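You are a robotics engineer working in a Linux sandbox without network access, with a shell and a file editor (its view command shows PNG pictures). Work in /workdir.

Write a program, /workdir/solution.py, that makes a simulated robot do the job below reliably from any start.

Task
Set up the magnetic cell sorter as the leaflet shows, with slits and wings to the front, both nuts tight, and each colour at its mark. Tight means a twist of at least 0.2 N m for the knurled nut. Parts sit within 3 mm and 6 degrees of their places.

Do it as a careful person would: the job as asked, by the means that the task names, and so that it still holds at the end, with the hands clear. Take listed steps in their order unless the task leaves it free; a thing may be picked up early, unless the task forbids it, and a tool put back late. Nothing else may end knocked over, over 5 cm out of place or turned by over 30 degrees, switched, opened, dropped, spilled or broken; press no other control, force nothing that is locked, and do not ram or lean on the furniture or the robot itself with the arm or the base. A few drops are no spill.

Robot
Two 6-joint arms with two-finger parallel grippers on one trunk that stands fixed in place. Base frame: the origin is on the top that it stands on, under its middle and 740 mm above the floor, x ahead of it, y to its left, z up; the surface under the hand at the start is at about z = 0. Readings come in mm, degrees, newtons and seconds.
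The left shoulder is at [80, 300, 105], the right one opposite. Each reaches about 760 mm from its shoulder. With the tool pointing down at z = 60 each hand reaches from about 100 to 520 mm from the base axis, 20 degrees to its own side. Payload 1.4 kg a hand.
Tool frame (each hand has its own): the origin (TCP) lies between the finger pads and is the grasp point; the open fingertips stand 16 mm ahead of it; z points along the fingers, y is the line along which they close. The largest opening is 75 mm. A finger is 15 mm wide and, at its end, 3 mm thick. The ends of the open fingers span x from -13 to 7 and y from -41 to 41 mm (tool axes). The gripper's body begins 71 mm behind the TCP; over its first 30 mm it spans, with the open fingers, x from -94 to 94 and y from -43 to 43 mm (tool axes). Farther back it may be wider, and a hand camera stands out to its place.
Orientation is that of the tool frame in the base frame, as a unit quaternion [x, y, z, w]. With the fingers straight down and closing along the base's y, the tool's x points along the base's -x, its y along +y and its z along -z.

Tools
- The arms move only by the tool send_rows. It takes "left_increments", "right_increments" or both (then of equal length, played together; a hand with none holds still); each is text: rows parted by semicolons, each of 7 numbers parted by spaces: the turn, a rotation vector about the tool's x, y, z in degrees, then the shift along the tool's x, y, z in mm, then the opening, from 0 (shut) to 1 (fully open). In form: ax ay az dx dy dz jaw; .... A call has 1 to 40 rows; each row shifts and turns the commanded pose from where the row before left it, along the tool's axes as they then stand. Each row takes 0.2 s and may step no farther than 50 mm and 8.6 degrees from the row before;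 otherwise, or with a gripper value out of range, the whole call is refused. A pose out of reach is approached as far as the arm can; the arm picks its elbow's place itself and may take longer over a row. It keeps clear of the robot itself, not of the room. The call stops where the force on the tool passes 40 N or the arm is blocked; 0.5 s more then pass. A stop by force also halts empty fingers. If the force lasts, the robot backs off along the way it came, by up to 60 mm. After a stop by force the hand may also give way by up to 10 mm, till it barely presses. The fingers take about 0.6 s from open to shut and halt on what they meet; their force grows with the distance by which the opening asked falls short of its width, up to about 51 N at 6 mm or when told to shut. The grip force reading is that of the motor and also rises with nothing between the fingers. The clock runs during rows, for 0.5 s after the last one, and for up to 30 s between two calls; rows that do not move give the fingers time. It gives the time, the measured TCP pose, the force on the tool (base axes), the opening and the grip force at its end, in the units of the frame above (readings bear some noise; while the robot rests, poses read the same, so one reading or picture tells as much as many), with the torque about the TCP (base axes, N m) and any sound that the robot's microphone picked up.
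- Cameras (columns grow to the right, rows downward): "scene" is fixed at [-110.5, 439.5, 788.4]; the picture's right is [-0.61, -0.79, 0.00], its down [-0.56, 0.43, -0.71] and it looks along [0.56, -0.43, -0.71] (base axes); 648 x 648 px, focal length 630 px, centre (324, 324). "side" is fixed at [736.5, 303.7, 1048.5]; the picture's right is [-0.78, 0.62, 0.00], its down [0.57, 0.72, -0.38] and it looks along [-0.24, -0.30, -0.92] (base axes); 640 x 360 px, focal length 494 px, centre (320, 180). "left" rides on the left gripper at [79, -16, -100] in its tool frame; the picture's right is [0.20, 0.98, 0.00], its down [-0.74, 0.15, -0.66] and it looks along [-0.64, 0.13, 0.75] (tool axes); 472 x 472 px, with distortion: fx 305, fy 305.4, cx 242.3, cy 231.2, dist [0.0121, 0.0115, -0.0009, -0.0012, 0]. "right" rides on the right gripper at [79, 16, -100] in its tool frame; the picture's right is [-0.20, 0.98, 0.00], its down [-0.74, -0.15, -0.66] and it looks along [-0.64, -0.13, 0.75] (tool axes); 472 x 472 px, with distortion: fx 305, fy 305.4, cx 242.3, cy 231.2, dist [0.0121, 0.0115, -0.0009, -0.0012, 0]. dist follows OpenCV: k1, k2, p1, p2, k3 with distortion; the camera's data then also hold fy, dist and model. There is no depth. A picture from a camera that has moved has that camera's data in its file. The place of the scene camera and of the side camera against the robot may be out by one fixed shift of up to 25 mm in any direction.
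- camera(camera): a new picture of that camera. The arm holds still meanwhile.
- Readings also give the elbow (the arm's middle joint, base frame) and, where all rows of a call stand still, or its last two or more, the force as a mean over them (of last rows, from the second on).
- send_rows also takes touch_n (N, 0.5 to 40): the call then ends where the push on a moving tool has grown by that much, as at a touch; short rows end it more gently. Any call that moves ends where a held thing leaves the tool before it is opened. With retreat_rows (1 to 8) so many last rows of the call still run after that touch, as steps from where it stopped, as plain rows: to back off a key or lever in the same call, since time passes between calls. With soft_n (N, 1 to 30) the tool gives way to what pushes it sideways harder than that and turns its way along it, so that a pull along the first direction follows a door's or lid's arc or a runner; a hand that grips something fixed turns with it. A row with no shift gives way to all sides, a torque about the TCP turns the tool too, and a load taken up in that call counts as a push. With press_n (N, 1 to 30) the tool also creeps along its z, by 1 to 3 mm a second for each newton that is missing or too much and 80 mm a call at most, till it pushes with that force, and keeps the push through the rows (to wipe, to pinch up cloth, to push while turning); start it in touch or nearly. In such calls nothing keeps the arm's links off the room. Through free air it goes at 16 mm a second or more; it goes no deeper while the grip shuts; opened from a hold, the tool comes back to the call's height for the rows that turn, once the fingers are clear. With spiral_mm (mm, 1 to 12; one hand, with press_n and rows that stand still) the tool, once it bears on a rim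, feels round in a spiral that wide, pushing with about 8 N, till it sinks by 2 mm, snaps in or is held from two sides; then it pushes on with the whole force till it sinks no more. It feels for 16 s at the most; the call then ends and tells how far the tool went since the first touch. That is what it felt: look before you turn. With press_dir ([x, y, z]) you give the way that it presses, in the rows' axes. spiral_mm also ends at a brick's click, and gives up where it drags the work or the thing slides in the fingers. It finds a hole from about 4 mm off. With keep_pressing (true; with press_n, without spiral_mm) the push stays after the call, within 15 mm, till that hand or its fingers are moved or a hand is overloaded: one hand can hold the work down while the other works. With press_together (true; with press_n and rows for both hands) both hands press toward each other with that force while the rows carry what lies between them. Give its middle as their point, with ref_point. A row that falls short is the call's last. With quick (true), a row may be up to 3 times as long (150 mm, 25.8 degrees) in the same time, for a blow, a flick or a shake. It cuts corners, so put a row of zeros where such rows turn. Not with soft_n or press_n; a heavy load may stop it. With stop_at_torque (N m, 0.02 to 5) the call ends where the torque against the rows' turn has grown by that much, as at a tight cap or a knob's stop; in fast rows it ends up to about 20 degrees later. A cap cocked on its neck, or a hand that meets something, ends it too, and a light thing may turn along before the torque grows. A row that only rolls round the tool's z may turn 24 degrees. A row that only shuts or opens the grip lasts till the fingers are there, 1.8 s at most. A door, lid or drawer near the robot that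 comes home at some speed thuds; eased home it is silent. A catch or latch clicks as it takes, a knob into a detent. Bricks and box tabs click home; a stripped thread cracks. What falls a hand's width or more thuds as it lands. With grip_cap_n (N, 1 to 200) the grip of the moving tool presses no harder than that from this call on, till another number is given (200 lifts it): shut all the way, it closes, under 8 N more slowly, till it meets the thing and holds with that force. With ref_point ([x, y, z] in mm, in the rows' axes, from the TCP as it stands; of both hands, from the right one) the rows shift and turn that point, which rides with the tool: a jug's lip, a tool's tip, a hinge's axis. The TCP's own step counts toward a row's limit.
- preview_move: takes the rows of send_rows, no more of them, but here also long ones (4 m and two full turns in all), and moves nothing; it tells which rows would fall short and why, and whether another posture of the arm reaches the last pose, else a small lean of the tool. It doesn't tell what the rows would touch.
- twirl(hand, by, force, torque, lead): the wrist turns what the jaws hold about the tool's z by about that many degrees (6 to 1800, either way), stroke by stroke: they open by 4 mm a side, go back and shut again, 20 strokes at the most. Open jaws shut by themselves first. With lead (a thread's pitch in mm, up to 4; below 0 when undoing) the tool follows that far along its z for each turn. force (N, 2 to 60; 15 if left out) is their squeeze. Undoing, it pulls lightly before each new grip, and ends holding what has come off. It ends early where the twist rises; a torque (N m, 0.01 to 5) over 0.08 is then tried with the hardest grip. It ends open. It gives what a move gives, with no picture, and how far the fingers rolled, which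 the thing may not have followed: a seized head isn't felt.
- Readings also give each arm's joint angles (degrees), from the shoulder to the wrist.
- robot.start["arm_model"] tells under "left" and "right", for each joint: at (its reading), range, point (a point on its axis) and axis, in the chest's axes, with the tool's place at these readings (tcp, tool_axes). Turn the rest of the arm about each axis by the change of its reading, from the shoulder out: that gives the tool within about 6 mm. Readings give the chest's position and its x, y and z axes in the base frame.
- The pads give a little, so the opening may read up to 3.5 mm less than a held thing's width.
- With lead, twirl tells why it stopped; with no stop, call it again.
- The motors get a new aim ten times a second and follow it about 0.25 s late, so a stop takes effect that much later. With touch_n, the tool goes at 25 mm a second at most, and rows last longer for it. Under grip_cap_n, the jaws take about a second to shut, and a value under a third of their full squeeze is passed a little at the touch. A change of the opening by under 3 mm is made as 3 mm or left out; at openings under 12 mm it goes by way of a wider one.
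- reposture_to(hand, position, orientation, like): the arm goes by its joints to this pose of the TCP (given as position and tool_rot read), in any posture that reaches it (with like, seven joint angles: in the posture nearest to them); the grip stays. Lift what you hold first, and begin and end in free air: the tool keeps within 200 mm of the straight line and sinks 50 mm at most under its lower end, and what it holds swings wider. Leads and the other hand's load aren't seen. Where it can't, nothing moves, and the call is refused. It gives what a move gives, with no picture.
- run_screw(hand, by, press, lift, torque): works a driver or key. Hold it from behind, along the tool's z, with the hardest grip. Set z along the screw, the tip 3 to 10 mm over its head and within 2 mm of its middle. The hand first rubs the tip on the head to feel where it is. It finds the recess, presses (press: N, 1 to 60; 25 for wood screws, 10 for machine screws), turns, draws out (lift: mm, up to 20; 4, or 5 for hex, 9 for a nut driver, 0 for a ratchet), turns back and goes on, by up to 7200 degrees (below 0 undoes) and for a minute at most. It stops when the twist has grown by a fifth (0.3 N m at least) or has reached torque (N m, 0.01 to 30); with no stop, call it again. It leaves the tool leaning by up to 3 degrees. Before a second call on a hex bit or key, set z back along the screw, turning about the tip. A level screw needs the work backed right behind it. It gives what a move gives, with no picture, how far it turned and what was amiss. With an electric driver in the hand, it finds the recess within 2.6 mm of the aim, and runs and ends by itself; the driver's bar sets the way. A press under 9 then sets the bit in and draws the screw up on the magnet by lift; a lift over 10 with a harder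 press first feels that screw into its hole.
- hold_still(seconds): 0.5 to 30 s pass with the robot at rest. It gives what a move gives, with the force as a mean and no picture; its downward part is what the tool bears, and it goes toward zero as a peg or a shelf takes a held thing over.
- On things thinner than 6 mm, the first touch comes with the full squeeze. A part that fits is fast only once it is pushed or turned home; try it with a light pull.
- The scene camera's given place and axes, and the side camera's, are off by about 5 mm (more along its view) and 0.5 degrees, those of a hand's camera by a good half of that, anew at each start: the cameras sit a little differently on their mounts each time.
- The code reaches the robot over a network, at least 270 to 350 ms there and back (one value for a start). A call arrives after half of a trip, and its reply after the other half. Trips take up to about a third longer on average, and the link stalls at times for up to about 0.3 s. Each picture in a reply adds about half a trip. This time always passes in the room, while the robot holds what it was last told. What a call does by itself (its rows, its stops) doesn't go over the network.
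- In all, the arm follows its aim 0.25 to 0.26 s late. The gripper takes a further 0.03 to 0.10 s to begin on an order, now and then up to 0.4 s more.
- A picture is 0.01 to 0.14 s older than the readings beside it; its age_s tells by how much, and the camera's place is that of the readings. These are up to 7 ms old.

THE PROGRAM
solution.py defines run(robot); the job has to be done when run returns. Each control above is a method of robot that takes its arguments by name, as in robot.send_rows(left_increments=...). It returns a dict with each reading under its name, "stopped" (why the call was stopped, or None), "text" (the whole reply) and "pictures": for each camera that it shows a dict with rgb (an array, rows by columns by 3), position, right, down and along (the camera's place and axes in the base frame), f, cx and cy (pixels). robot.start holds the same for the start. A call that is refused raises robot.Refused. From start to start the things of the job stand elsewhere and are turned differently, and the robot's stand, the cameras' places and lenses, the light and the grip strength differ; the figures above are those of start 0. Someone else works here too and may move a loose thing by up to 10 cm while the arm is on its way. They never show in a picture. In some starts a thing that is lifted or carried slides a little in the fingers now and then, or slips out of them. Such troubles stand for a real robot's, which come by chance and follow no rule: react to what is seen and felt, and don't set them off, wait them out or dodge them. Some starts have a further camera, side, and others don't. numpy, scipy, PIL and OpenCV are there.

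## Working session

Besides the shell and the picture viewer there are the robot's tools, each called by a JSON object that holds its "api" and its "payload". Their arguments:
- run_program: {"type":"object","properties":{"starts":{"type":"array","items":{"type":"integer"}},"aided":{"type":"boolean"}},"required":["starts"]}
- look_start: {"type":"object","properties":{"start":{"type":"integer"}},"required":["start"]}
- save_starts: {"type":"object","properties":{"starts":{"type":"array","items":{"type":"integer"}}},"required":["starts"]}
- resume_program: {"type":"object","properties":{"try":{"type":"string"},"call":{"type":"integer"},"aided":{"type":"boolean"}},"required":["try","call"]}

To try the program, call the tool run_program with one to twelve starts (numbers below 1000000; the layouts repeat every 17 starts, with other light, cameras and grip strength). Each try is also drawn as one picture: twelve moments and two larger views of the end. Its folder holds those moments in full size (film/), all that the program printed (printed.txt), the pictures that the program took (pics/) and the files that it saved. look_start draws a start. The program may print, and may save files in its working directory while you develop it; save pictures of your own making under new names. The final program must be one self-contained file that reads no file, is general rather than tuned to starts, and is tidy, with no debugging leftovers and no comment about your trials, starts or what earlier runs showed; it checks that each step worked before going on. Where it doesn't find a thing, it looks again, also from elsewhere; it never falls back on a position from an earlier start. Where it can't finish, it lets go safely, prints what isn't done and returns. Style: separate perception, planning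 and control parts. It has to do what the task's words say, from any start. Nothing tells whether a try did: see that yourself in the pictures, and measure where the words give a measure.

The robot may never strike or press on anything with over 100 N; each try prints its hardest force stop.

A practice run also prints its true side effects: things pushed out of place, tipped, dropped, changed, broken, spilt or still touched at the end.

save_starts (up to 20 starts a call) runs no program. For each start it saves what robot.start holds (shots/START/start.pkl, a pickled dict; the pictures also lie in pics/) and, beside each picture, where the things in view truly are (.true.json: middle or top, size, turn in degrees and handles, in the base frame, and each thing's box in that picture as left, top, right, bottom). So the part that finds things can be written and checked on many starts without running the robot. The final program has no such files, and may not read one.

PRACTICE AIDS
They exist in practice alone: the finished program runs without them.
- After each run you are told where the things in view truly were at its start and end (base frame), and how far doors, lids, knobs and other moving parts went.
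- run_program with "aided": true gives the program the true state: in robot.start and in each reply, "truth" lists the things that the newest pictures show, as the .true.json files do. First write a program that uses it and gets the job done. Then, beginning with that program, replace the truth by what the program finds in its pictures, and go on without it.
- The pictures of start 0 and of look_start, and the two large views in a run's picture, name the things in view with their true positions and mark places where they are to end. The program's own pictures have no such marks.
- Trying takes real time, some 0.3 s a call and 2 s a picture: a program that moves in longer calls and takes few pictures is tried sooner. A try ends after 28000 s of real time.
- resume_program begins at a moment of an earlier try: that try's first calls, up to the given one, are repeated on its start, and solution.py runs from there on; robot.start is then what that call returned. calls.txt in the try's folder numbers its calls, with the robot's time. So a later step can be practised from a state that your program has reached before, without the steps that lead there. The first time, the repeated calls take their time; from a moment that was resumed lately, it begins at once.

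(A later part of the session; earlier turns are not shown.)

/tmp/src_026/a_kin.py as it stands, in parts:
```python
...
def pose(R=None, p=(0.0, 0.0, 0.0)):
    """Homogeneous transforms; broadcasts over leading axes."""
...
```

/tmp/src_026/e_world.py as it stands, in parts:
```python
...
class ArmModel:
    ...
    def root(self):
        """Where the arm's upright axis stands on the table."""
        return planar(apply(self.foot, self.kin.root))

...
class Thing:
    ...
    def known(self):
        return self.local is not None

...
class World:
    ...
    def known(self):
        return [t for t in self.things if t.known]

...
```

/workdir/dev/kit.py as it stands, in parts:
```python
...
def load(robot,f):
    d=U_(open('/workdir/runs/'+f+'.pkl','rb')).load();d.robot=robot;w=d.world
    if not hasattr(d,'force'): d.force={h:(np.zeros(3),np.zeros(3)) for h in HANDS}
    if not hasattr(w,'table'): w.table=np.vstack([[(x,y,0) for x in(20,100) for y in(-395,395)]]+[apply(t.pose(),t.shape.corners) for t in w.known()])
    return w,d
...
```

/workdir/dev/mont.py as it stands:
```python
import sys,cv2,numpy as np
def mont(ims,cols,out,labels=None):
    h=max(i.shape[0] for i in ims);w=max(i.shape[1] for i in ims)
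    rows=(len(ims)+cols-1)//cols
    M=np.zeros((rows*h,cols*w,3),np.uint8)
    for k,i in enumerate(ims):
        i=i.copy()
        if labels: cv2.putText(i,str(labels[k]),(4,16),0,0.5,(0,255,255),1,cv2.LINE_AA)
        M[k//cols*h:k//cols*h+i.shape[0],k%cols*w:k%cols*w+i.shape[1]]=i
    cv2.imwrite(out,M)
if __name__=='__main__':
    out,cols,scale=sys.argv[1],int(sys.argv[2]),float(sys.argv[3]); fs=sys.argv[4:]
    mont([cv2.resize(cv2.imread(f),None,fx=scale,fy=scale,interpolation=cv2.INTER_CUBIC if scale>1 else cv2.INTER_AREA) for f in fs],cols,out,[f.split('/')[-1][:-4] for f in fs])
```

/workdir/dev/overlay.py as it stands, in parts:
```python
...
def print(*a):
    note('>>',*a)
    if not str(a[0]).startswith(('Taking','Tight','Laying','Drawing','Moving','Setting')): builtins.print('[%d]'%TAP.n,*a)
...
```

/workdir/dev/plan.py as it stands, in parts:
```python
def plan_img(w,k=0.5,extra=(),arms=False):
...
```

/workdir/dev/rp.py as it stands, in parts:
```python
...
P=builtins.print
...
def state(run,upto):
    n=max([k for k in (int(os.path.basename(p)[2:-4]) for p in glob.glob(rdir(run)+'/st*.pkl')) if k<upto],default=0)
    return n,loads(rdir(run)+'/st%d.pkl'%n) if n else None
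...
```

```bash
cd /workdir && cat src/i_rake.py src/j_stand.py
```

```text
# --------------------------------------- planning: sliding things on the table

def towed(place, turn, point, step, gyration):
    """Where a thing slides to when a point of it, about which it can swivel, is moved by a short step."""
    lever = point * turn
    after = turn * np.exp(1j * np.imag(np.conj(lever) * step) / (gyration ** 2 + np.abs(point) ** 2))
    return place + lever + step - point * after, after


class Pull(NamedTuple):
    """A pull along the table: the tool's poses, and the poses of the part that they bring along."""
    cost: float
    hand: str
    gripped: bool
    tools: np.ndarray
    track: np.ndarray


class Raker:
    """Plans to draw a part nearer that lies too far off to be lifted: by its end, or with a fingertip on its top."""

    TIP = np.array([(x, y, 15.3) for x in (5.8, -7.5) for y in (-3.0, 3.0)])
    STANCES = np.array(list(product(np.arange(-45, 46, 7.5), (36, 42, 47, 52, 56, 59, 62, 64, 66, 68, 70),
                                    np.arange(-105, 106, 15))), float)
    STEP, STEPS, HOVER, OVERHANG = 20.0, 10, 22.0, 7.0

    def __init__(self, world, thing, room=None):
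        self.world, self.thing, self.room = world, thing, room or Room(world, [thing])
        self.T = thing.pose()
        self.skin = apply(self.T, thing.shape.skin(10.0))
        self.top, self.middle = self.skin[:, 2].max(), planar(apply(self.T, thing.shape.ball()[0]))

    def reach(self, hand, tools):
        """The joint angles for poses of the tool, and whether the arm can stretch that far."""
        arm = self.world.arms[hand]
        q = arm.kin.inverse(inv(arm.foot) @ tools)[0]
        return q, arm.kin.room(q + arm.kin.STRETCH) > 1.5

    def gap(self, hand, tools, width):
        """The free room round the arm at poses of the tool; negative where they are out of reach."""
        q, fit = self.reach(hand, tools)
        gap = np.full(fit.shape, -1.0)
        if fit.any():
            gap[fit] = self.room.clearance(hand, q[fit], width, floor=7.0, alone=True)
        return gap

    def touches(self, hand, spot):
        """(cost, tool pose, point of contact) for the shut fingers laid over the part's far edge, or as near that as they get."""
        arm = self.world.arms[hand]
        outward = np.exp(1j * np.angle(spot - arm.root()))
        swerve, tilt, roll = self.STANCES[::1 if self.thing.small else 4].T
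        R = tool_rot(np.angle(outward, deg=True) + swerve, tilt) @ axis_rot(2, roll)
        corners = carry(pose(R), self.TIP)
        weight = np.exp(corners[..., 2:].min(1, keepdims=True) - corners[..., 2:])
        tip = (weight * corners).sum(1) / weight.sum(1)
        ahead = outward * np.exp(1j * np.radians(swerve))[:, None]
        along = np.arange(0.0, 250.0, 2.0)
        inside = self.thing.shape.distance(apply(inv(self.T), spatial(spot + along * ahead, 0.7 * self.top))) < 1.0
        edge = (along * inside).max(1)
        along = edge[:, None] + np.arange(self.OVERHANG, -(12.0 if self.thing.small else 24.0), -4.0)
        tools = pose(R[:, None], spatial(spot + along * ahead, self.top) - tip[:, None])
        q, reach = self.reach(hand, tools)
        stance, step = np.nonzero(reach)
        if self.thing.small:    # it tumbles unless the flat of the finger lies over all of it, nearly level
            cost = 2.5 * np.minimum(step, 4) + (0.6 * np.maximum(55.0 - tilt, 0.0) + 4.0 * np.cos(np.radians(roll)) ** 2)[stance]
        else:
            cost = np.minimum(step, 4) + np.abs(np.sin(np.radians(2 * roll)))[stance]
        cost = (cost + 0.04 * tilt[stance] + ((q[reach, 4] - 90.0) / 25.0) ** 2 + 0.06 * np.maximum(42.0 - q[reach, 2], 0.0)
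                + arm.shyness(tools[reach]))
        tools, contacts, found = tools[reach], (spot + np.minimum(along, edge[:, None]) * ahead)[reach], []
        for some in np.array_split(np.argsort(cost), len(cost) // 300 + 1):
            if len(found) < 20 and len(some):
                gap = np.minimum(self.gap(hand, tools[some], 0.0), self.gap(hand, shifted(tools[some], self.HOVER * UP), 0.0))
                found += [(cost[k] + 25.0 / free, tools[k], contacts[k]) for k, free in zip(some, gap) if free > 4.0]
        return found

    def grips(self, hand):
        """(cost, tool pose, None) for grips on a long part."""
        reach = self.thing.shape.corners[:, 0].max() - 12.0
        grips = grips_for(self.thing, self.T, reach * np.array([-1, -0.8, 0.8, 1]))
        cost, turn = rate(self.world.arms[hand], self.thing.kind, self.T, grips, 5.0, self.room, True)
        tools = self.T @ symmetries(self.thing.kind)[turn] @ grips.poses
        return [(0.3 * cost[k], tools[k], None) for k in np.flatnonzero(np.isfinite(cost))]

    def worth(self, poses):
        """How hard it is to grip the part at each of these poses."""
        grips, middle = grips_for(self.thing, self.T), planar(carry(poses, self.thing.shape.ball()[0][None])[:, 0])
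        return np.min([np.minimum((rate(arm, self.thing.kind, poses, grips, Planner.LIFT)[0] + grips.cost).min(-1), 14.0)
                       + 0.06 * np.maximum(np.abs(middle - arm.root()) - 590.0, 0) for arm in self.world.arms.values()], 0)

    def pull(self, hand, cost, tool, contact, swerve):
        back = self.world.arms[hand].root() - planar(tool[:3, 3]) if contact is None else -planar(tool[:3, 2])
        way = self.STEP * np.exp(1j * (np.angle(back) + np.radians(swerve)))
        tools = pose(tool[:3, :3], tool[:3, 3] + spatial(way * np.arange(self.STEPS)))
        states, shape = [(self.middle, 1.0 + 0j)], self.thing.shape
        point = 0.0 if contact is None or self.thing.small else contact - self.middle
        for _ in tools[1:]:
            states.append(towed(*states[-1], point, way, 0.6 * shape.ball()[1]))
        moves = lying_at(*np.array(states).T) @ pose(p=-spatial(self.middle))
        swept = self.room.gaps(carry(moves, self.skin * (1, 1, 0)))
        gap = np.minimum.accumulate(self.gap(hand, tools, 0.0 if contact is not None else HANDLING[self.thing.kind].width + SPARE))
        count = int(np.cumprod((gap > 3.0) & (swept >= min(swept[0], 8.0))).sum())
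        if count < 3:
            return None
        costs = self.worth(moves[2:count] @ self.T) + 0.15 * np.arange(2, count) + 15.0 / gap[2:count]
        count = costs.argmin() + 3
        return Pull(cost + costs.min() + (swerve / 15.0) ** 2, hand, contact is None, tools[:count], moves[:count] @ self.T)

    def holds(self):
        """(hand, cost, tool pose, point of contact) for the best few ways to get hold of the part."""
        half = 0.0 if self.thing.small else self.thing.shape.corners[:, 0].max() - 14.0
        spots = self.middle + planar(self.T[:3, 0]) * np.unique(half * np.linspace(-1, 1, 5))
        found = []
        for hand in HANDS:
            for some in [self.touches(hand, spot) for spot in spots] + ([] if self.thing.small else [self.grips(hand)]):
                found += [(hand, *hold) for hold in sorted(some, key=lambda hold: hold[0])[:(12 if self.thing.small else 4):3]]
        return found

    def frees(self, pull):
        """Whether the part can be taken after a pull, or has at least come in from afar."""
        T, arms = pull.track[-1], self.world.arms.values()
        return (min(abs(self.middle - arm.root()) for arm in arms) > 600.0
                or any(np.isfinite(rate(arm, self.thing.kind, T, grips_for(self.thing, T), Planner.LIFT, self.room, True)[0]).any()
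                       for arm in arms))

    def best(self):
        """The best pull, or None."""
        pulls = [self.pull(*hold, swerve) for hold in self.holds() for swerve in (0.0, -18.0, 18.0)]
        return next(filter(self.frees, sorted(filter(None, pulls), key=lambda pull: pull.cost)), None)


# ------------------------------------------- planning: a good place for the stand

ORDER = ("rack", "tube", "bar", "nut", "column", "strainer")
SEATS = {"rack": 1, "tube": 4, "bar": 1, "nut": 2, "column": 4, "strainer": 4}
POSTS = np.array([-POST_X, POST_X]) + 1j * POST_Y


def built(world, T, kind):
    """(shape, pose) of the stand at T and of all that sits on it before a kind of part is due."""
    shapes = {thing.kind: thing.shape for thing in world.things}
    return [(world.stand.shape, T)] + [(shapes[earlier], T @ seat_on_stand(earlier, i))
                                       for earlier in ORDER[:ORDER.index(kind)] for i in range(SEATS[earlier])]


def turned_about(place, grip, headings):
    """Tool poses that hold an upright part at a place with a grip, for each heading of the fingers."""
    return pose(axis_rot(2, headings + 90.0 - np.angle(planar(grip[:3, 1]), deg=True)), place) @ grip


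def longest_stroke(arm, place, grip, room=None, heights=(-7.0, 18.0)):
    """The headings at which the longest clockwise stroke on a nut begins and ends."""
    headings = np.angle(planar(place) - arm.root(), deg=True) + np.arange(112.0, -113.0, -4.0)
    tools = turned_about(place, grip, headings)
    q, slack = arm.kin.inverse(inv(arm.foot) @ np.stack([shifted(tools, (0, 0, z)) for z in heights]))
    ok = slack.min(0) > 6.0
    if room is not None and ok.any():
        ok[ok] = room.clearance(arm.hand, q[0, ok], 38.0, alone=True) > 2.0
    ends = np.flatnonzero(np.diff(np.concatenate([[0], ok, [0]]))).reshape(-1, 2)
    first, last = max(ends, key=lambda run: run[1] - run[0], default=(0, 1))
    return headings[first], headings[last - 1]


class Fitness:
    """How hard it is to fit all parts, for any pose of the stand. It is tabled by each seat's distance and turn."""

    RADII, TURNS, WORST = np.arange(180.0, 700.0, 20.0), np.arange(0.0, 361.0, 12.0), 80.0
    SAMPLES = {"rack": ((0,), 1.0), "tube": ((0, 3), 1.0), "bar": ((0,), 2.0), "nut": ((0, 1), 1.0),
               "column": ((0, 3), 1.0), "strainer": ((0, 3), 1.0)}

    def __init__(self, world):
        self.world, self.tables = world, {}
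        movable = [thing for thing in world.things if thing.kind in ("stand", *ORDER) and thing.kind != "column"]
        rooms = {column: Room(world, [column, *movable]) for column in world.columns if column.known}
        for hand, arm in world.arms.items():
            for kind in ORDER:
                thing = next(t for t in world.things if t.kind == kind)
                grips = self.between_posts(hand) if kind == "rack" else grips_for(thing, np.eye(4), (0, -40, 40), TILTS[TILTS >= 0])
                turns = self.TURNS if kind in ("rack", "bar", "column") else np.zeros(1)
                seats = shifted(lying_at(arm.root() + self.RADII[:, None], np.exp(1j * np.radians(turns))),
                                seat_on_stand(kind)[2, 3] * UP)
                if kind == "column":
                    taking = np.array([rate(arm, kind, column.pose(), grips, lift_for(column), room, True)[0]
                                       for column, room in rooms.items()] or [0.0])
                    grips = grips.cheapest(np.minimum(taking, taking.min(0) + 4.0).mean(0), 160)[0]
                if kind == "nut":
                    arcs = [max(np.subtract(*longest_stroke(arm, T[0, :3, 3], grip)) for grip in grips.poses) for T in seats]
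                    cost = 400.0 / (np.array(arcs)[:, None] + 1.0)
                else:
                    cost = (rate(arm, kind, seats, grips, rise_for(kind), turning=thing.small)[0] + grips.cost).min(-1, initial=np.inf)
                cost = np.broadcast_to(np.minimum(cost, self.WORST), (len(self.RADII), len(self.TURNS)))
                self.tables[hand, kind] = 0.7 * cost + 0.3 * maximum_filter(cost, 3, mode=("nearest", "wrap"))

    def between_posts(self, hand):
        """The grips on the rack with which the hand fits between the stand's posts."""
        grips, (points, girth) = grips_for(self.world.rack, np.eye(4)), hand_points(hand, 47)
        tools = np.stack([shifted(seat_on_stand("rack") @ grips.poses, (0, 0, z)) for z in (0, rise_for("rack"))])
        gap = (self.world.stand.shape.distance(carry(tools, points)) - girth).min((0, 2))
        return grips.cheapest(np.where(gap > 4.0, 8.0 / np.maximum(gap, 4.0), np.inf), 90)[0]

    def __call__(self, place, turn):
        total = 0.0
        for kind, (indices, weight) in self.SAMPLES.items():
            for index in indices:
                seat, costs = place + turn * planar(seat_on_stand(kind, index)[:3, 3]), []
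                for hand, arm in self.world.arms.items():
                    out = seat - arm.root()
                    at = [(np.abs(out) - self.RADII[0]) / 20.0, np.angle(turn / out, deg=True) % 360.0 / 12.0]
                    costs.append(map_coordinates(self.tables[hand, kind], at, order=1, cval=self.WORST))
                total = total + weight * np.min(costs, 0)
        return total


class Tow(NamedTuple):
    """A pull on one post of the stand: the tool's poses, and the stand's poses that they bring along."""
    hand: str
    post: complex
    tools: np.ndarray
    track: np.ndarray


class Shift(NamedTuple):
    """The pulls that bring the stand to a pose, and the loose parts that must be moved first."""
    score: float
    tows: list
    goal: np.ndarray
    in_the_way: list


class StandPlanner:
    """Searches for up to three straight pulls on the stand's posts that bring it where the job can be done."""

    STEP, STEPS, GYRATION, MARGIN, RUIN = 20.0, 11, 90.0, 16.0, 120.0
    WAYS = np.exp(2j * np.pi * np.arange(16) / 16)
    RIM = np.concatenate([np.linspace(a, b, n, endpoint=False) for a, b, n in (
        (-117 - 57j, 117 - 57j, 9), (117 - 57j, 117 + 57j, 5), (117 + 57j, -117 + 57j, 9), (-117 + 57j, -117 - 57j, 5))])
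    GRIPS = np.array([(62, 58), (72, 50), (85, 42), (98, 28)], float)
    WALLS = {"rack": 18.0, "tube": 48.0, "bar": 93.0, "nut": 142.0, "column": 175.0, "strainer": 205.0}
    NODE = np.dtype([("place", complex), ("turn", complex), ("cost", float), ("touched", int), ("barred", int),
                     ("free", int), ("parent", int), ("post", complex), ("way", complex), ("steps", int)])

    def __init__(self, world, fitness):
        self.world, self.fitness, T = world, fitness, world.stand.pose()
        self.parts = [t for t in world.known() if t.kind in ORDER and not t.seated]
        self.loose = [t for t in self.parts if t.parent is None]
        self.room = Room(world, [world.stand, *self.loose])
        self.nodes = np.array([(planar(T[:3, 3]), planar(T[:3, 0]), 0, 0, 0, 0, -1, 0, 0, 0)], self.NODE)
        bare = Room(world, [world.stand, *self.parts])
        self.accesses = [self.access(part, bare) for part in self.parts]
        self.prices = np.array([self.RUIN if part not in self.loose else 6.0 if part.kind == "strainer" else 4.0 for part in self.parts])
        self.note_barred(self.nodes)
        self.chart()
        self.grow()

    def access(self, part, room):
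        """Spheres that cover the arm, for each of a few ways to take a part; None if there is no way at all."""
        ways, T = [], part.pose()
        grips = grips_for(part, T)
        for arm in self.world.arms.values():
            cost, turn = rate(arm, part.kind, T, grips, lift_for(part), room, True)
            chosen = []
            for k in np.argsort(cost + grips.cost)[:(cost + grips.cost < 14.0).sum()]:
                tool = T @ symmetries(part.kind)[turn[k]] @ grips.poses[k]
                if len(chosen) < 3 and all(np.linalg.norm(apply(tool, (0, 0, -150)) - apply(B, (0, 0, -150))) > 50 for B in chosen):
                    chosen.append(tool)
            ways += [(arm, np.stack([tool, shifted(tool, (0, 0, 20))])) for tool in chosen]
        pull = None if ways or part not in self.loose else Raker(self.world, part, room).best()
        ways += [(self.world.arms[pull.hand], pull.tools[[0, -1]])] if pull else []
        return np.array([apply(arm.foot, arm.kin.spheres(arm.kin.inverse(inv(arm.foot) @ tools)[0])[0])
                         for arm, tools in ways]) if ways else None

    def note_barred(self, nodes):
        """Note for each pose of the stand, as bits, the parts that it keeps the arms from and those free so far."""
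        nodes["barred"] = 0
        for i, (part, balls) in enumerate(zip(self.parts, self.accesses)):
            if balls is not None:
                low = balls[..., 2].min((0, 1)) < 255.0
                z, radii = balls[..., low, 2], Kinematics.RADII[low]
                flat = planar(balls[..., low, :])
                near = np.flatnonzero(np.abs(nodes["place"][:, None] - flat.ravel()).min(1) < 200.0)
                at = (flat - nodes["place"][near, None, None, None]) / nodes["turn"][near, None, None, None]
                x, y = np.abs(at.real), at.imag
                gaps = [np.maximum(np.hypot(dx.clip(0), dy.clip(0)), dz) for dx, dy, dz in (
                    (x - 117, np.abs(y) - 57, z - 14), (x - 105, np.abs(y) - 18, z - self.WALLS[part.kind]),
                    (np.abs(x - POST_X) - 6, np.abs(y - POST_Y) - 6, z - POST_TOP))]
                nodes["barred"][near] |= (np.min(gaps, 0) < radii + 6.0).any((2, 3)).all(1) << i
        nodes["free"] |= ~nodes["barred"]

    def price(self, bits, free):
        """What it costs to get these parts out of the way."""
        bits, free = (a[:, None] >> np.arange(len(self.parts)) & 1 for a in (bits, free))
        return (bits * np.where(free, self.prices, self.RUIN)).sum(1)

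    def cells(self, nodes):
        return self.room.cell(spatial(nodes["place"][:, None] + nodes["turn"][:, None] * self.RIM))

    def chart(self):
        """Maps of where the stand's rim may be, and of the loose parts that it would touch there."""
        def apart(taken):
            return cv2.distanceTransform((~taken).astype(np.uint8), cv2.DIST_L2, 3) * Room.CELL

        def too_near(distance):
            return distance < min(self.MARGIN, distance[self.cells(self.nodes)].min() - 2.5)

        grid = spatial(planar(np.moveaxis(np.indices(Room.CELLS), 0, -1) * Room.CELL + Room.CORNER))
        self.open = ~too_near(apart(self.room.height > 0)) & ~too_near(self.world.inland(grid) + self.MARGIN + 8.0)
        self.touches = np.zeros(Room.CELLS, int)
        for i, part in enumerate(self.parts):
            if part in self.loose:
                taken = np.zeros(Room.CELLS, bool)
                taken[self.room.cell(apply(part.pose(), part.shape.skin(5.0)))] = True
                self.touches |= too_near(apart(taken) - 4.0) << i

    def grow(self):
        roots, first = np.array([arm.root() for arm in self.world.arms.values()]), 0
        for _ in range(3):
            parent, post, way = (a.ravel() for a in np.meshgrid(np.arange(first, len(self.nodes)), POSTS, self.WAYS))
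            front, first = self.nodes[parent], len(self.nodes)
            front["parent"], front["post"], front["way"], front["steps"] = parent, post, way, 0
            front["cost"] += 2.0
            reach, found = np.ones((len(front), 2), bool), [self.nodes[:0]]
            for _ in range(self.STEPS + 1):
                distance = np.abs((front["place"] + front["turn"] * front["post"])[:, None] - roots)
                reach &= (distance > 270.0) & (distance < 690.0)
                cells = self.cells(front)
                front["touched"] |= np.bitwise_or.reduce(self.touches[cells], 1)
                alive = reach.any(1) & self.open[cells].all(1)
                front, reach = front[alive], reach[alive]
                found.append(front[front["steps"] > 1])
                front["place"], front["turn"] = towed(front["place"], front["turn"], front["post"], self.STEP * front["way"], self.GYRATION)
                front["steps"] += 1
                front["cost"] += 0.1
            found = np.concatenate(found)
            found["cost"] += self.price(found["touched"] & ~self.nodes["touched"][found["parent"]], found["free"])
            nodes = np.concatenate([self.nodes, found])
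            cell = np.stack([nodes["place"].real / 25.0, nodes["place"].imag / 25.0, np.angle(nodes["turn"], deg=True) / 12.0])
            stuck = self.price(np.full(len(nodes), -1), self.nodes["free"][nodes["parent"].clip(0)]) // self.RUIN
            rank = np.argsort(nodes["cost"])
            keep = rank[np.unique((np.array([1e6, 1e3, 1.0]) @ cell.round() + 1e9 * stuck)[rank], return_index=True)[1]]
            found = nodes[keep[keep >= first]]
            self.note_barred(found)
            self.nodes = np.concatenate([self.nodes, found])

    def tow(self, node):
        """How a hand can make the pull that leads to a node, or None."""
        start = self.nodes[node["parent"]]
        states = [(start["place"], start["turn"])]
        for _ in range(node["steps"]):
            states.append(towed(*states[-1], node["post"], self.STEP * node["way"], self.GYRATION))
        place, turn = np.array(states).T
        track, post, best = lying_at(place, turn), place + turn * node["post"], (np.inf, None)
        grip, swerve, share = (a.reshape(-1, 1) for a in np.meshgrid(np.arange(4), np.arange(-60, 61, 15), (1.0, 0.5, 0.0)))
        some = np.linspace(0, len(post) - 1, 4).round().astype(int)
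        for hand, arm in self.world.arms.items():
            out, (z, tilt) = post - arm.root(), np.moveaxis(self.GRIPS[grip], -1, 0)
            slip = np.angle(turn / turn[0] * out[0] / out, deg=True)
            tools = pose(tool_rot(np.angle(out, deg=True) + swerve + share * slip, tilt), spatial(post, z))
            checked = np.concatenate([tools[:, some], tools[:, [0, -1]] @ pose(p=(0, 0, -55.0))], 1)
            q, slack = arm.kin.inverse(inv(arm.foot) @ checked)
            fit = np.flatnonzero(slack.min(1) > 6.0)
            if len(fit):
                balls = carry(inv(track[[*some, 0, -1]]) @ arm.foot, arm.kin.spheres(q[fit])[0])
                own = np.delete(self.world.stand.shape.distance(balls) - arm.kin.RADII, (16, 17, 18, 19), -1).min((1, 2))
                gap = np.minimum(self.room.clearance(hand, q[fit], 40.0, alone=True).min(1), own)
                cost = (np.where(gap > 8.0, 30.0 / np.maximum(gap, 8.0), np.inf) + 15.0 / slack[fit].min(1) + z[fit, 0] / 40.0
                        + (swerve[fit, 0] / 60.0) ** 2 + (1.0 - share[fit, 0]) * np.abs(slip[-1]) / 40.0)
                best = min(best, (cost.min(), Tow(hand, node["post"], tools[fit[cost.argmin()]], track)), key=lambda r: r[0])
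        return best[1]

    def workable(self, T):
        """Whether the hands have room at the outer seats of the stand at a pose."""
        for kinds, stage in ((("rack", "tube", "bar"), "rack"), (("nut", "column", "strainer"), "nut")):
            room = Room(self.world, [self.world.stand, *self.loose], built(self.world, T, stage))
            for part in {part.kind: part for part in self.parts if part.kind in kinds}.values():
                grips = grips_for(part, np.eye(4), tilts=TILTS[5::2] if part.small else TILTS)
                for index in Fitness.SAMPLES[part.kind][0]:
                    if not any(rate(arm, part.kind, T @ seat_on_stand(part.kind, index), grips, rise_for(part.kind), room)[0].min() < 9.0
                               for arm in self.world.arms.values()):
                        return False
        return True

    def best(self):
        """The best shift of the stand; it may be none."""
        nodes = self.nodes
        score = (nodes["cost"] + self.fitness(nodes["place"], nodes["turn"])
                 + self.price(nodes["barred"] & ~nodes["touched"], nodes["free"]))
        tows, cramped = {}, []
        for k in np.argsort(score)[:400]:
            chain, node = [k], nodes[k]
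            while nodes[chain[0]]["parent"] >= 0:
                chain.insert(0, nodes[chain[0]]["parent"])
            if any(abs(node["place"] - other["place"]) + 100.0 * abs(node["turn"] - other["turn"]) < 45.0 for other in cramped):
                continue
            for index in chain[1:]:
                if index not in tows:
                    tows[index] = self.tow(nodes[index])
                if tows[index] is None:
                    break
            else:
                goal = lying_at(node["place"], node["turn"])
                if len(cramped) > 12 or self.workable(goal):
                    bits = (node["touched"] | node["barred"]) & nodes[0]["free"]
                    return Shift(score[k], [tows[i] for i in chain[1:]], goal,
                                 [part for i, part in enumerate(self.parts) if bits >> i & 1 and part in self.loose])
                cramped.append(node)
        return Shift(np.inf, [], self.world.stand.pose(), [])
```

```bash
cd /workdir && cat src/c_parts.py && cat dev/rp.py
```

```text
# ------------------------------------------------------ the sorter's parts
# Each part's frame has its origin in the middle of its underside, z up and the front toward -y.

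COLOURS = ("green", "orange", "blue", "yellow")
BEAMS = {"rack": "red", "bar": "purple"}
PITCH, HOLDER_PITCH = 40.0, 44.0
HOLDER_FLOOR = {"tube": 4.0, "column": 5.0}
BASE_TOP, FRAME_TOP, SEAT_Y = 12.0, 18.4, -2.5
BAR_HOLE_Y, BAR_SLOT_Y = 10.0, -3.0
POST_X, POST_Y, POST_SHOULDER, POST_TOP = 98.0, 10.4, 112.0, 154.0
RACK_TOP, BAR_TOP, NUT_TOP, TUBE_TOP, COLUMN_TOP, STRAINER_TOP = 36.0, 30.0, 16.0, 75.0, 94.0, 28.0
COLUMN_NECK, STRAINER_NECK, TUBE_SEAT, NUT_START = 45.0, 11.3, 5.5, 148.7
COLUMN_FACET = 36.0         # a column's barrel has ten flats; one pair faces its front and back


def slot_x(index, pitch=PITCH):
    return (index - 1.5) * pitch


def holder_slot(kind, index):
    """Where a tube or a column stands in its holder."""
    return pose(p=(slot_x(index, HOLDER_PITCH), 0, HOLDER_FLOOR[kind]))


def stand_shape(order=COLOURS):
    s = Shape()
    s.order = order
    s.box((-117.3, -56.7, 0), (117.3, 56.7, BASE_TOP), "dark", foot=0)
    for i, colour in enumerate(order):
        s.patch((slot_x(i) - 12.3, -48.1), (slot_x(i) + 12.3, -33.5), BASE_TOP + 0.2, colour)
    for x in (-POST_X, POST_X):
        s.drum(x, POST_Y, BASE_TOP, POST_SHOULDER, 6.9, "any", 0.5, top=0.6, foot=0)
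        s.drum(x, POST_Y, POST_SHOULDER, POST_TOP, 3.9, "any", 0.5, top=0, foot=0)
    s.patch((-83.8, -26.1), (83.8, 21.2), FRAME_TOP, "light", 0.5)
    s.patch((-79.8, -22.1), (79.8, 17.2), FRAME_TOP, "dark", 0.5)
    return s


def rack_shape():
    s = Shape()
    s.box((-78.1, -18.6, 0), (78.1, 18.6, RACK_TOP), BEAMS["rack"], trim=3)
    for i in range(4):
        s.ring(slot_x(i), 0, RACK_TOP, 6.4, "dark")
    return s


def bar_shape():
    s = Shape()
    s.box((-111.2, -17.3, 0), (111.2, 17.3, BAR_TOP), BEAMS["bar"])
    for x in (-POST_X, POST_X):
        s.ring(x, BAR_HOLE_Y, BAR_TOP, 4.3, "dark")
    for i in range(4):
        s.patch((slot_x(i) - 4.5, BAR_SLOT_Y - 4.5), (slot_x(i) + 4.5, BAR_SLOT_Y + 4.5), BAR_TOP, "dark", sides="xXY")
    return s


def nut_shape():
    s = Shape()
    s.drum(0, 0, 5.0, NUT_TOP, 12.7, "brass")
    s.drum(0, 0, 0, 5.0, 8.5, "brass", 0.4, top=0)
    s.ring(0, 0, NUT_TOP, 4.0, "dark")
    return s


def tube_shape(colour):
    s = Shape()
    s.drum(0, 0, 41.6, 69.3, 5.9, colour, top=0)
    s.ring(0, 0, 69.3, 5.9, colour, front="wall", out=UP)
    s.drum(0, 0, 0, TUBE_TOP, 5.4)
    return s


def column_shape():
    s = Shape()
    s.drum(0, 0, COLUMN_NECK, COLUMN_TOP - 1.5, 7.8, "any", 0.6, top=0, foot=0.5)
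    s.drum(0, 0, COLUMN_TOP - 1.5, COLUMN_TOP, 8.8)
    s.ring(0, 0, COLUMN_TOP - 1.5, 8.8, "dark", 0.6, front="wall", back=-UP, out=-UP)
    s.ring(0, 0, COLUMN_TOP, 8.8, "any", 0.4, front=UP, back="wall")
    s.drum(0, 0, 12.0, COLUMN_NECK, 3.85, "dark", top=0, foot=0)
    s.drum(0, 0, 0.0, 6.0, 1.15, "dark", top=0, foot=0)
    s.hull([(x, y, z) for x in (-1.4, 1.4) for y, z in ((0, 11), (0, COLUMN_NECK), (-19.8, COLUMN_NECK), (-19.8, 23))])
    for side in (-1, 1):
        flank, end = (side, 0, 0), (0, -1, 0)
        for front, back in ((flank, end), (end, flank)):
            s.line((1.4 * side, -19.8, 23), (1.4 * side, -19.8, COLUMN_NECK), (side, -1, 0), "any", front, back, 0.6)
    return s


def strainer_shape(colour):
    s = Shape()
    s.drum(0, 0, STRAINER_NECK, STRAINER_TOP, 10.8, colour, foot=0.5)
    s.drum(0, 0, 0, STRAINER_NECK, 5.1, colour, 0.5, top=0)
    return s


def holder_shape(y0, y1, top, holes=False):
    s = Shape()
    s.box((-87.8, y0, 0), (87.8, y1, top))
    s.patch((-87.8, y0), (87.8, y1), top, "light")
    for i in range(4 if holes else 0):
        s.ring(slot_x(i, HOLDER_PITCH), 0, top, 6.5, "dark", 2.0)
    return s


def on_leaflet(x, up):
    """A place on the leaflet's face, from its distances along and up that face."""
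    return np.array([x, 0.5 * up, 2.5 + 0.866 * up])


def leaflet_shape():
    s = Shape()
    s.STEP = 7.0
    s.hull([(x, y, z) for x in (-209, 209) for y, z in ((0, 0), (0, 2.4), (150.5, 263), (191, 0))])
    face, up, along = np.array([0, -0.866, 0.5]), np.array([0, 0.5, 0.866]), np.array([1.0, 0, 0])
    for (x0, u0), (x1, u1), tone, weight in (((-209, 0), (209, 301), "light", 0.7), ((72, 15), (193, 77), "dark", 2.0)):
        for a, b, out in (((x0, u0), (x1, u0), -up), ((x0, u1), (x1, u1), up),
                          ((x0, u0), (x0, u1), -along), ((x1, u0), (x1, u1), along)):
            s.line(on_leaflet(*a), on_leaflet(*b), out, tone, front=face, weight=weight)
    return s


# ------------------------------------------------------- the robot's shape

@lru_cache(maxsize=None)
def gripper_shape(width):
    """The gripper's solids and its fingers' outline, in the tool frame."""
    s = Shape()
    s.STEP = 1.5
    knuckle = [(6, 0, -12), (-31, 0, -12), (6, 7.7, -12), (-31, 7.7, -12)]
    tip = knuckle + [(6, 0, 15.3), (-7.5, 0, 15.3), (6, 3, 15.3), (-7.5, 3, 15.3)]
    root = knuckle + [(7, 23, -48), (9, 25, -70), (9, 3, -70), (-87, 3, -70), (-87, 25, -70)]
    for side in (-1, 1):
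        at = lambda *points: (np.array(points, float) + (0, width / 2, 0)) * (1, side, 1)
        out = np.array([0.0, side, 0.0])
        s.hull(at(*tip))
        s.hull(at(*root))
        s.line(*at((5.58, 2.84, 15.13), (5.49, 7.66, -11.75)), out, "dark", trim=2)
        s.line(*at((5.49, 7.66, -11.75), (5.95, 21.13, -45)), out, "dark", trim=4)
        s.line(*at((-7.03, -0.28, 15.13), (-57.6, 2.64, -42)), -out, "dark", trim=4)
        s.line(*at((5.58, 0.9, 15.13), (5.58, 1.8, 15.13)), UP, "dark", weight=3, trim=0)
    s.box((-87, -max(45, width / 2 + 33), -90), (5, max(45, width / 2 + 33), -62))
    s.drum(-44, 0, -166, -90, 31)
    return s


@lru_cache(maxsize=None)
def trunk_shape():
    s = Shape()
    s.drum(0, 0, 0, 45, 60)
    s.box((-160, -45, 0), (40, 45, 700))
    for y in (-300, 300):
        s.box((22, y - 102, 0), (98, y + 102, 6))
    return s


def limb_shape(kin, q):
    """The arm from its foot to the wrist, generously."""
    shoulder, elbow, pitch, yaw, T = kin.chain(q)
    joints = [kin.root * (1, 1, 0), shoulder, elbow, pitch, yaw, apply(T, (-kin.CRANK, 0, -130))]
    ball = 48.0 * unit([(x, y, z) for x in (-1, 0, 1) for y in (-1, 0, 1) for z in (-1, 0, 1) if (x + y + z) % 2])
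    s = Shape()
    for a, b in zip(joints, joints[1:]):
        s.hull(np.vstack([a + ball, b + ball]))
    return s
"""replay tools: exec this; R(run) -> replies; job=replay(run,upto,frm) re-runs the program offline on the recorded replies"""
import sys,pickle,json,os,glob,time
for f in sorted(glob.glob(os.environ.get('SRC','/workdir/src')+'/[a-y]_*.py'))+['/workdir/dev/overlay.py']: exec(compile(open(f).read(),f,'exec'))
np.set_printoptions(precision=2,suppress=True,linewidth=200);sys.path.insert(0,'/workdir/dev')
from mont import mont
exec(open('/workdir/dev/plan.py').read())
P=builtins.print
ArmModel.mishaps=np.zeros((0,4,4))
def rdir(run): return glob.glob('/workdir/runs/'+run)[0] if '*' in run else '/workdir/runs/'+run
def R(run):
    d=rdir(run);L=[];f=open(d+'/replies.pkl','rb')
    try:
        while True: L.append(pickle.load(f))
    except EOFError: pass
    base=int(open(d+'/resumed.txt').read().split('/st')[-1][:-4]) if os.path.exists(d+'/resumed.txt') else 0
    pics=sorted(glob.glob(d+'/pics/*.png'),key=lambda p:int(os.path.basename(p).split('_')[0]));cams=[k for k,e in enumerate(L) if e[0]=='camera']
    assert len(pics)>=len(cams),(len(pics),len(cams))
    for k,p in zip(cams,pics[len(pics)-len(cams):]):
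        c=L[k][1]['camera'];assert p.endswith(c+'.png');L[k][2]['file']=p
    return {base+k:e for k,e in enumerate(L)}
def with_rgb(e):
    name,kw,r=e
    if name=='start': return dict(r,pictures={c:dict(p,rgb=cv2.imdecode(p['rgb'],1)) for c,p in r['pictures'].items()})
    if name=='camera': return dict(r,pictures={kw['camera']:dict(r['pictures'][kw['camera']],rgb=cv2.imread(r['file'])[...,::-1].copy())})
    return r
class Halt(BaseException): pass
class Refused(Exception): pass
class Player:
    Refused=Refused
    def __init__(s,L,n,upto): s.L,s.n,s.upto=L,n,upto;s.start=with_rgb(L[min(L)])
    def __getattr__(s,name):
        def call(**kw):
            s.n+=1
            if s.n>s.upto or s.n not in s.L: raise Halt()
            e=s.L[s.n]
            if e[0]!=name or e[1].get('camera')!=kw.get('camera'): P('diverged at',s.n,name,e[0]);raise Halt()
            if 'refused' in e[2]: raise s.Refused(e[2]['refused'])
            return with_rgb(e)
        return call
VIEWS={}
wrapm(Driver,'picture',after=lambda s,v,c:VIEWS.__setitem__(TAP.n,v))
def state(run,upto):
    n=max([k for k in (int(os.path.basename(p)[2:-4]) for p in glob.glob(rdir(run)+'/st*.pkl')) if k<upto],default=0)
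    return n,loads(rdir(run)+'/st%d.pkl'%n) if n else None
def replay(run,upto,frm=None,log=False):
    global TAP,JOB
    L=R(run);n=0 if frm==0 else max([k for k in (int(os.path.basename(p)[2:-4]) for p in glob.glob(rdir(run)+'/st*.pkl')) if k<(frm or upto-1)+1],default=0)
    TAP=Tap(Player(L,n,upto),False);TAP.record=False;TAP.n=n;VIEWS.clear()
    if log: TAP.log=sys.stdout
    try:
        if n: JOB=loads(rdir(run)+'/st%d.pkl'%n);JOB.drive.robot=TAP;JOB.work()
        else: _run(TAP)
    except Halt: pass
    return JOB
def shown(w,v,things,scale=2,crop=True):
    """picture with the believed outline (magenta) and matched points (green: fits, red: not)"""
    w.recall(v);im=cv2.resize(v.picture.rgb.clip(0,255).astype(np.uint8)[...,::-1],None,fx=scale,fy=scale,interpolation=cv2.INTER_CUBIC);sc=w.screens(v);txt=[];U=[]
    for t in things:
        f=w.fit(v,t,sc);txt.append('%s q%.2f n%.0f sh%.2f w%.0f su%.0f'%(t.name,f.quality,f.count,f.share,f.weight.sum(),f.surprise))
        if hasattr(f,'residual') and len(f.residual)==len(f.points):
            for p in v.picture.project(apply(f.start,f.points[:,:3])): cv2.circle(im,tuple(((p+.5)*scale).astype(int).tolist()),0,(255,0,255),-1)
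            for p,r,u in zip(f.uv,f.residual,f.used): cv2.circle(im,tuple(((p+.5)*scale).astype(int).tolist()),1,(0,255,0) if abs(r)<1 and u>.5 else (0,0,255),-1)
            U.append(f.uv)
    if crop and U:
        U=np.vstack(U)*scale;c=(U.min(0)+U.max(0))/2;h=max(np.ptp(U,axis=0).max()/2+25,60);im=cv2.getRectSubPix(im,(int(2*h),int(2*h)),tuple(c.tolist()))
    im=cv2.resize(im,(420,int(420*im.shape[0]/im.shape[1])),interpolation=cv2.INTER_AREA)
    for k,s in enumerate(txt): cv2.putText(im,s,(3,34+14*k),0,.42,(0,255,255),1,cv2.LINE_AA)
    return im
```

```bash
cd /workdir && grep -v "^ *[0-9]* *\(send_rows\|camera\)" runs/026_start44/printed.txt | head -60; cat dev/lg.sh; cat dev/plan.py | head -40
```

```text
[37] Trouble: stopped in row 10 (right hand): the force on the tool passed its limit at 40 N (the readings are from after the stop); the commanded pose is now the measured one.
[417] Trouble: the bar does not go into its seat.
[418] Putting the bar back.
[652] Trouble: the place is out of reach.
[661] Trouble: the place is out of reach.
[670] Trouble: the place is out of reach.
[679] Trouble: the place is out of reach.
[688] Trouble: the place is out of reach.
[697] Trouble: the place is out of reach.
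[706] Trouble: the place is out of reach.
[715] Trouble: the place is out of reach.
[724] Trouble: the place is out of reach.
[733] Trouble: the place is out of reach.
[742] Giving up: the place is out of reach.
[743] Not done: nut 1, nut 2, column 1, column 2, column 3, column 4, strainer 1, strainer 2, strainer 3, strainer 4.
calls 743 time 1340 cpu 125
#!/bin/bash
# dev/lg.sh run from upto : log lines between calls
awk -v a=$2 -v b=$3 '{n=substr($1,2)+0; if(n>=a&&n<=b) print}' /workdir/runs/$1/log.txt | cut -c1-${4:-190}
def plan_img(w,k=0.5,extra=(),arms=False):
    im=np.full((520,620,3),235,np.uint8);px=lambda p:(int(270-p[1]*k),int(470-p[0]*k))
    for sy in (300,-300):
        cv2.circle(im,px((60,sy)),12,(0,0,0),1)
        for r,c in((460,(200,200,200)),(660,(170,170,255))): cv2.circle(im,px((60,sy)),int(r*k),c,1)
    cv2.polylines(im,[np.array([px(p) for p in w.ground])],True,(0,160,0),1)
    tb=w.table[ConvexHull(w.table[:,:2]).vertices];cv2.polylines(im,[np.array([px(p) for p in tb])],True,(160,160,0),1)
    col={'stand':(60,60,60),'rack':(0,0,220),'bar':(160,40,130),'tube':(0,150,0),'column':(200,120,0),'strainer':(0,160,255),'nut':(0,90,130),'leaflet':(200,220,220)}
    def poly(shape,T,c,fill=True):
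        P=cv2.convexHull(np.array([px(p) for p in apply(T,shape.corners)]))
        cv2.fillConvexPoly(im,P,c) if fill else cv2.polylines(im,[P],True,c,1)
        if shape.corners[:,0].max()>105 and shape.corners[:,0].max()<120:
            y=shape.corners[:,1].min();cv2.line(im,px(apply(T,(-100,y,0))),px(apply(T,(100,y,0))),(0,255,255),2 if fill else 1)
    for t in w.known(): poly(t.shape,t.pose(),col.get(t.kind,(255,255,255)))
    for shape,T,c in extra: poly(shape,T,c,False)
    return im
```

```bash
cd /workdir && head -c 2500 runs/026_start34/printed.txt | tail -c 1500; grep -c . runs/026_start34/printed.txt; grep -n "Trouble\|Taking\|Laying\|Draw\|Moving\|aside" runs/026_start34/printed.txt | tail -32
```

```text
[746] Trouble: the robot's own body is in the way.
[757] Trouble: the robot's own body is in the way.
[768] Trouble: the robot's own body is in the way.
[779] Trouble: the robot's own body is in the way.
[790] Trouble: the robot's own body is in the way.
[801] Trouble: the robot's own body is in the way.
[812] Trouble: the robot's own body is in the way.
[823] Trouble: the robot's own body is in the way.
[834] Trouble: the robot's own body is in the way.
[845] Trouble: the robot's own body is in the way.
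[856] Giving up: the robot's own body is in the way.
[857] Not done: strainer 4, strainer 3, strainer 2, strainer 1.
calls 857 time 1690 cpu 97
13
1:[746] Trouble: the robot's own body is in the way.
2:[757] Trouble: the robot's own body is in the way.
3:[768] Trouble: the robot's own body is in the way.
4:[779] Trouble: the robot's own body is in the way.
5:[790] Trouble: the robot's own body is in the way.
6:[801] Trouble: the robot's own body is in the way.
7:[812] Trouble: the robot's own body is in the way.
8:[823] Trouble: the robot's own body is in the way.
9:[834] Trouble: the robot's own body is in the way.
10:[845] Trouble: the robot's own body is in the way.
```

```bash
cd /workdir && cat > /tmp/a.py <<'EOF'
exec(open('/workdir/dev/rp.py').read())
n,job=state('026_start34',744);w=job.world
P(n)
for t in w.known():
    if t.parent is None: P(t.name,t.pose()[:3,3],t.pose()[:3,2],t.pose()[:3,0])
for h,a in w.arms.items(): P(h,a.foot[:3,3],a.root())
im=plan_img(w,0.6)
cv2.imwrite('/tmp/p.png',im)
EOF
OMP_NUM_THREADS=1 python /tmp/a.py; ls shots | tr '\n' ' '; for s in 0 17 1; do python - <<EOF
import json,glob
for f in glob.glob('/workdir/shots/$s/pics/*scene.true.json'):
    d=json.load(open(f))
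    d=d if isinstance(d,list) else d.get('things',d)
    for t in d:
        if 'strainer' in t.get('name',''): print($s,t)
EOF
done
```

```text
743
stand [378.05  98.67   0.03] [ 0. -0.  1.] [-0.24 -0.97 -0.  ]
column holder [191.22  10.27  -0.02] [ 0. -0.  1.] [-0.96 -0.28 -0.  ]
tube holder [197.58 105.46  -0.01] [-0.  0.  1.] [-0.99  0.15 -0.  ]
spare holder [ 179.74 -125.46    0.05] [-0. -0.  1.] [1.   0.04 0.  ]
green strainer [272.52 231.84   0.  ] [-0. -0.  1.] [1. 0. 0.]
orange strainer [ 451.72 -106.88    0.01] [-0.  0.  1.] [ 1. -0.  0.]
blue strainer [343.54 -89.78  -0.02] [-0.  0.  1.] [1. 0. 0.]
yellow strainer [  83.96 -162.58   10.04] [-0.64 -0.77 -0.02] [ 0.01  0.02 -1.  ]
leaflet [ 788.13 -176.41    0.27] [-0.  0.  1.] [-1.    0.05 -0.  ]
left [ 6.59  0.31 -1.17] (65.1126512895692+300.3628560516797j)
right [ 2.64 -1.87 -2.33] (60.32815028523393-301.8989572086292j)
0 1 10 11 12 13 14 15 16 2 3 4 5 6 7 8 9 0 {'name': 'cell strainer', 'centre': [262.0, 232.0, 14.0], 'size': [22.0, 22.0, 28.0], 'yaw': -66.0, 'tilt': 0, 'foot_top_z': [0.0, 28.0]}
0 {'name': 'cell strainer', 'centre': [442.0, -107.0, 14.0], 'size': [22.0, 22.0, 28.0], 'yaw': -176.0, 'tilt': 0, 'foot_top_z': [0.0, 28.0], 'box': [374, 318, 387, 335]}
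0 {'name': 'cell strainer', 'centre': [334.0, -90.0, 14.0], 'size': [22.0, 22.0, 28.0], 'yaw': -155.0, 'tilt': 0, 'foot_top_z': [0.0, 28.0], 'box': [409, 359, 424, 377]}
0 {'name': 'cell strainer', 'centre': [65.0, -173.0, 11.0], 'size': [22.0, 22.0, 28.0], 'yaw': 142.0, 'tilt': 90, 'foot_top_z': [-4.0, 25.0], 'box': [574, 448, 598, 464]}
1 {'name': 'cell strainer', 'centre': [270.0, -222.0, 14.0], 'size': [22.0, 22.0, 28.0], 'yaw': 14.0, 'tilt': 0, 'foot_top_z': [0.0, 28.0], 'box': [593, 402, 614, 425]}
1 {'name': 'cell strainer', 'centre': [206.0, -153.0, 14.0], 'size': [22.0, 22.0, 28.0], 'yaw': -179.0, 'tilt': 0, 'foot_top_z': [0.0, 28.0], 'box': [593, 458, 615, 483]}
1 {'name': 'cell strainer', 'centre': [401.0, 119.0, 14.0], 'size': [22.0, 22.0, 28.0], 'yaw': 152.0, 'tilt': 0, 'foot_top_z': [0.0, 28.0], 'box': [320, 441, 334, 466]}
1 {'name': 'cell strainer', 'centre': [187.0, -27.0, 11.0], 'size': [22.0, 22.0, 28.0], 'yaw': 8.0, 'tilt': 90, 'foot_top_z': [-5.0, 26.0], 'box': [524, 523, 546, 545]}
```

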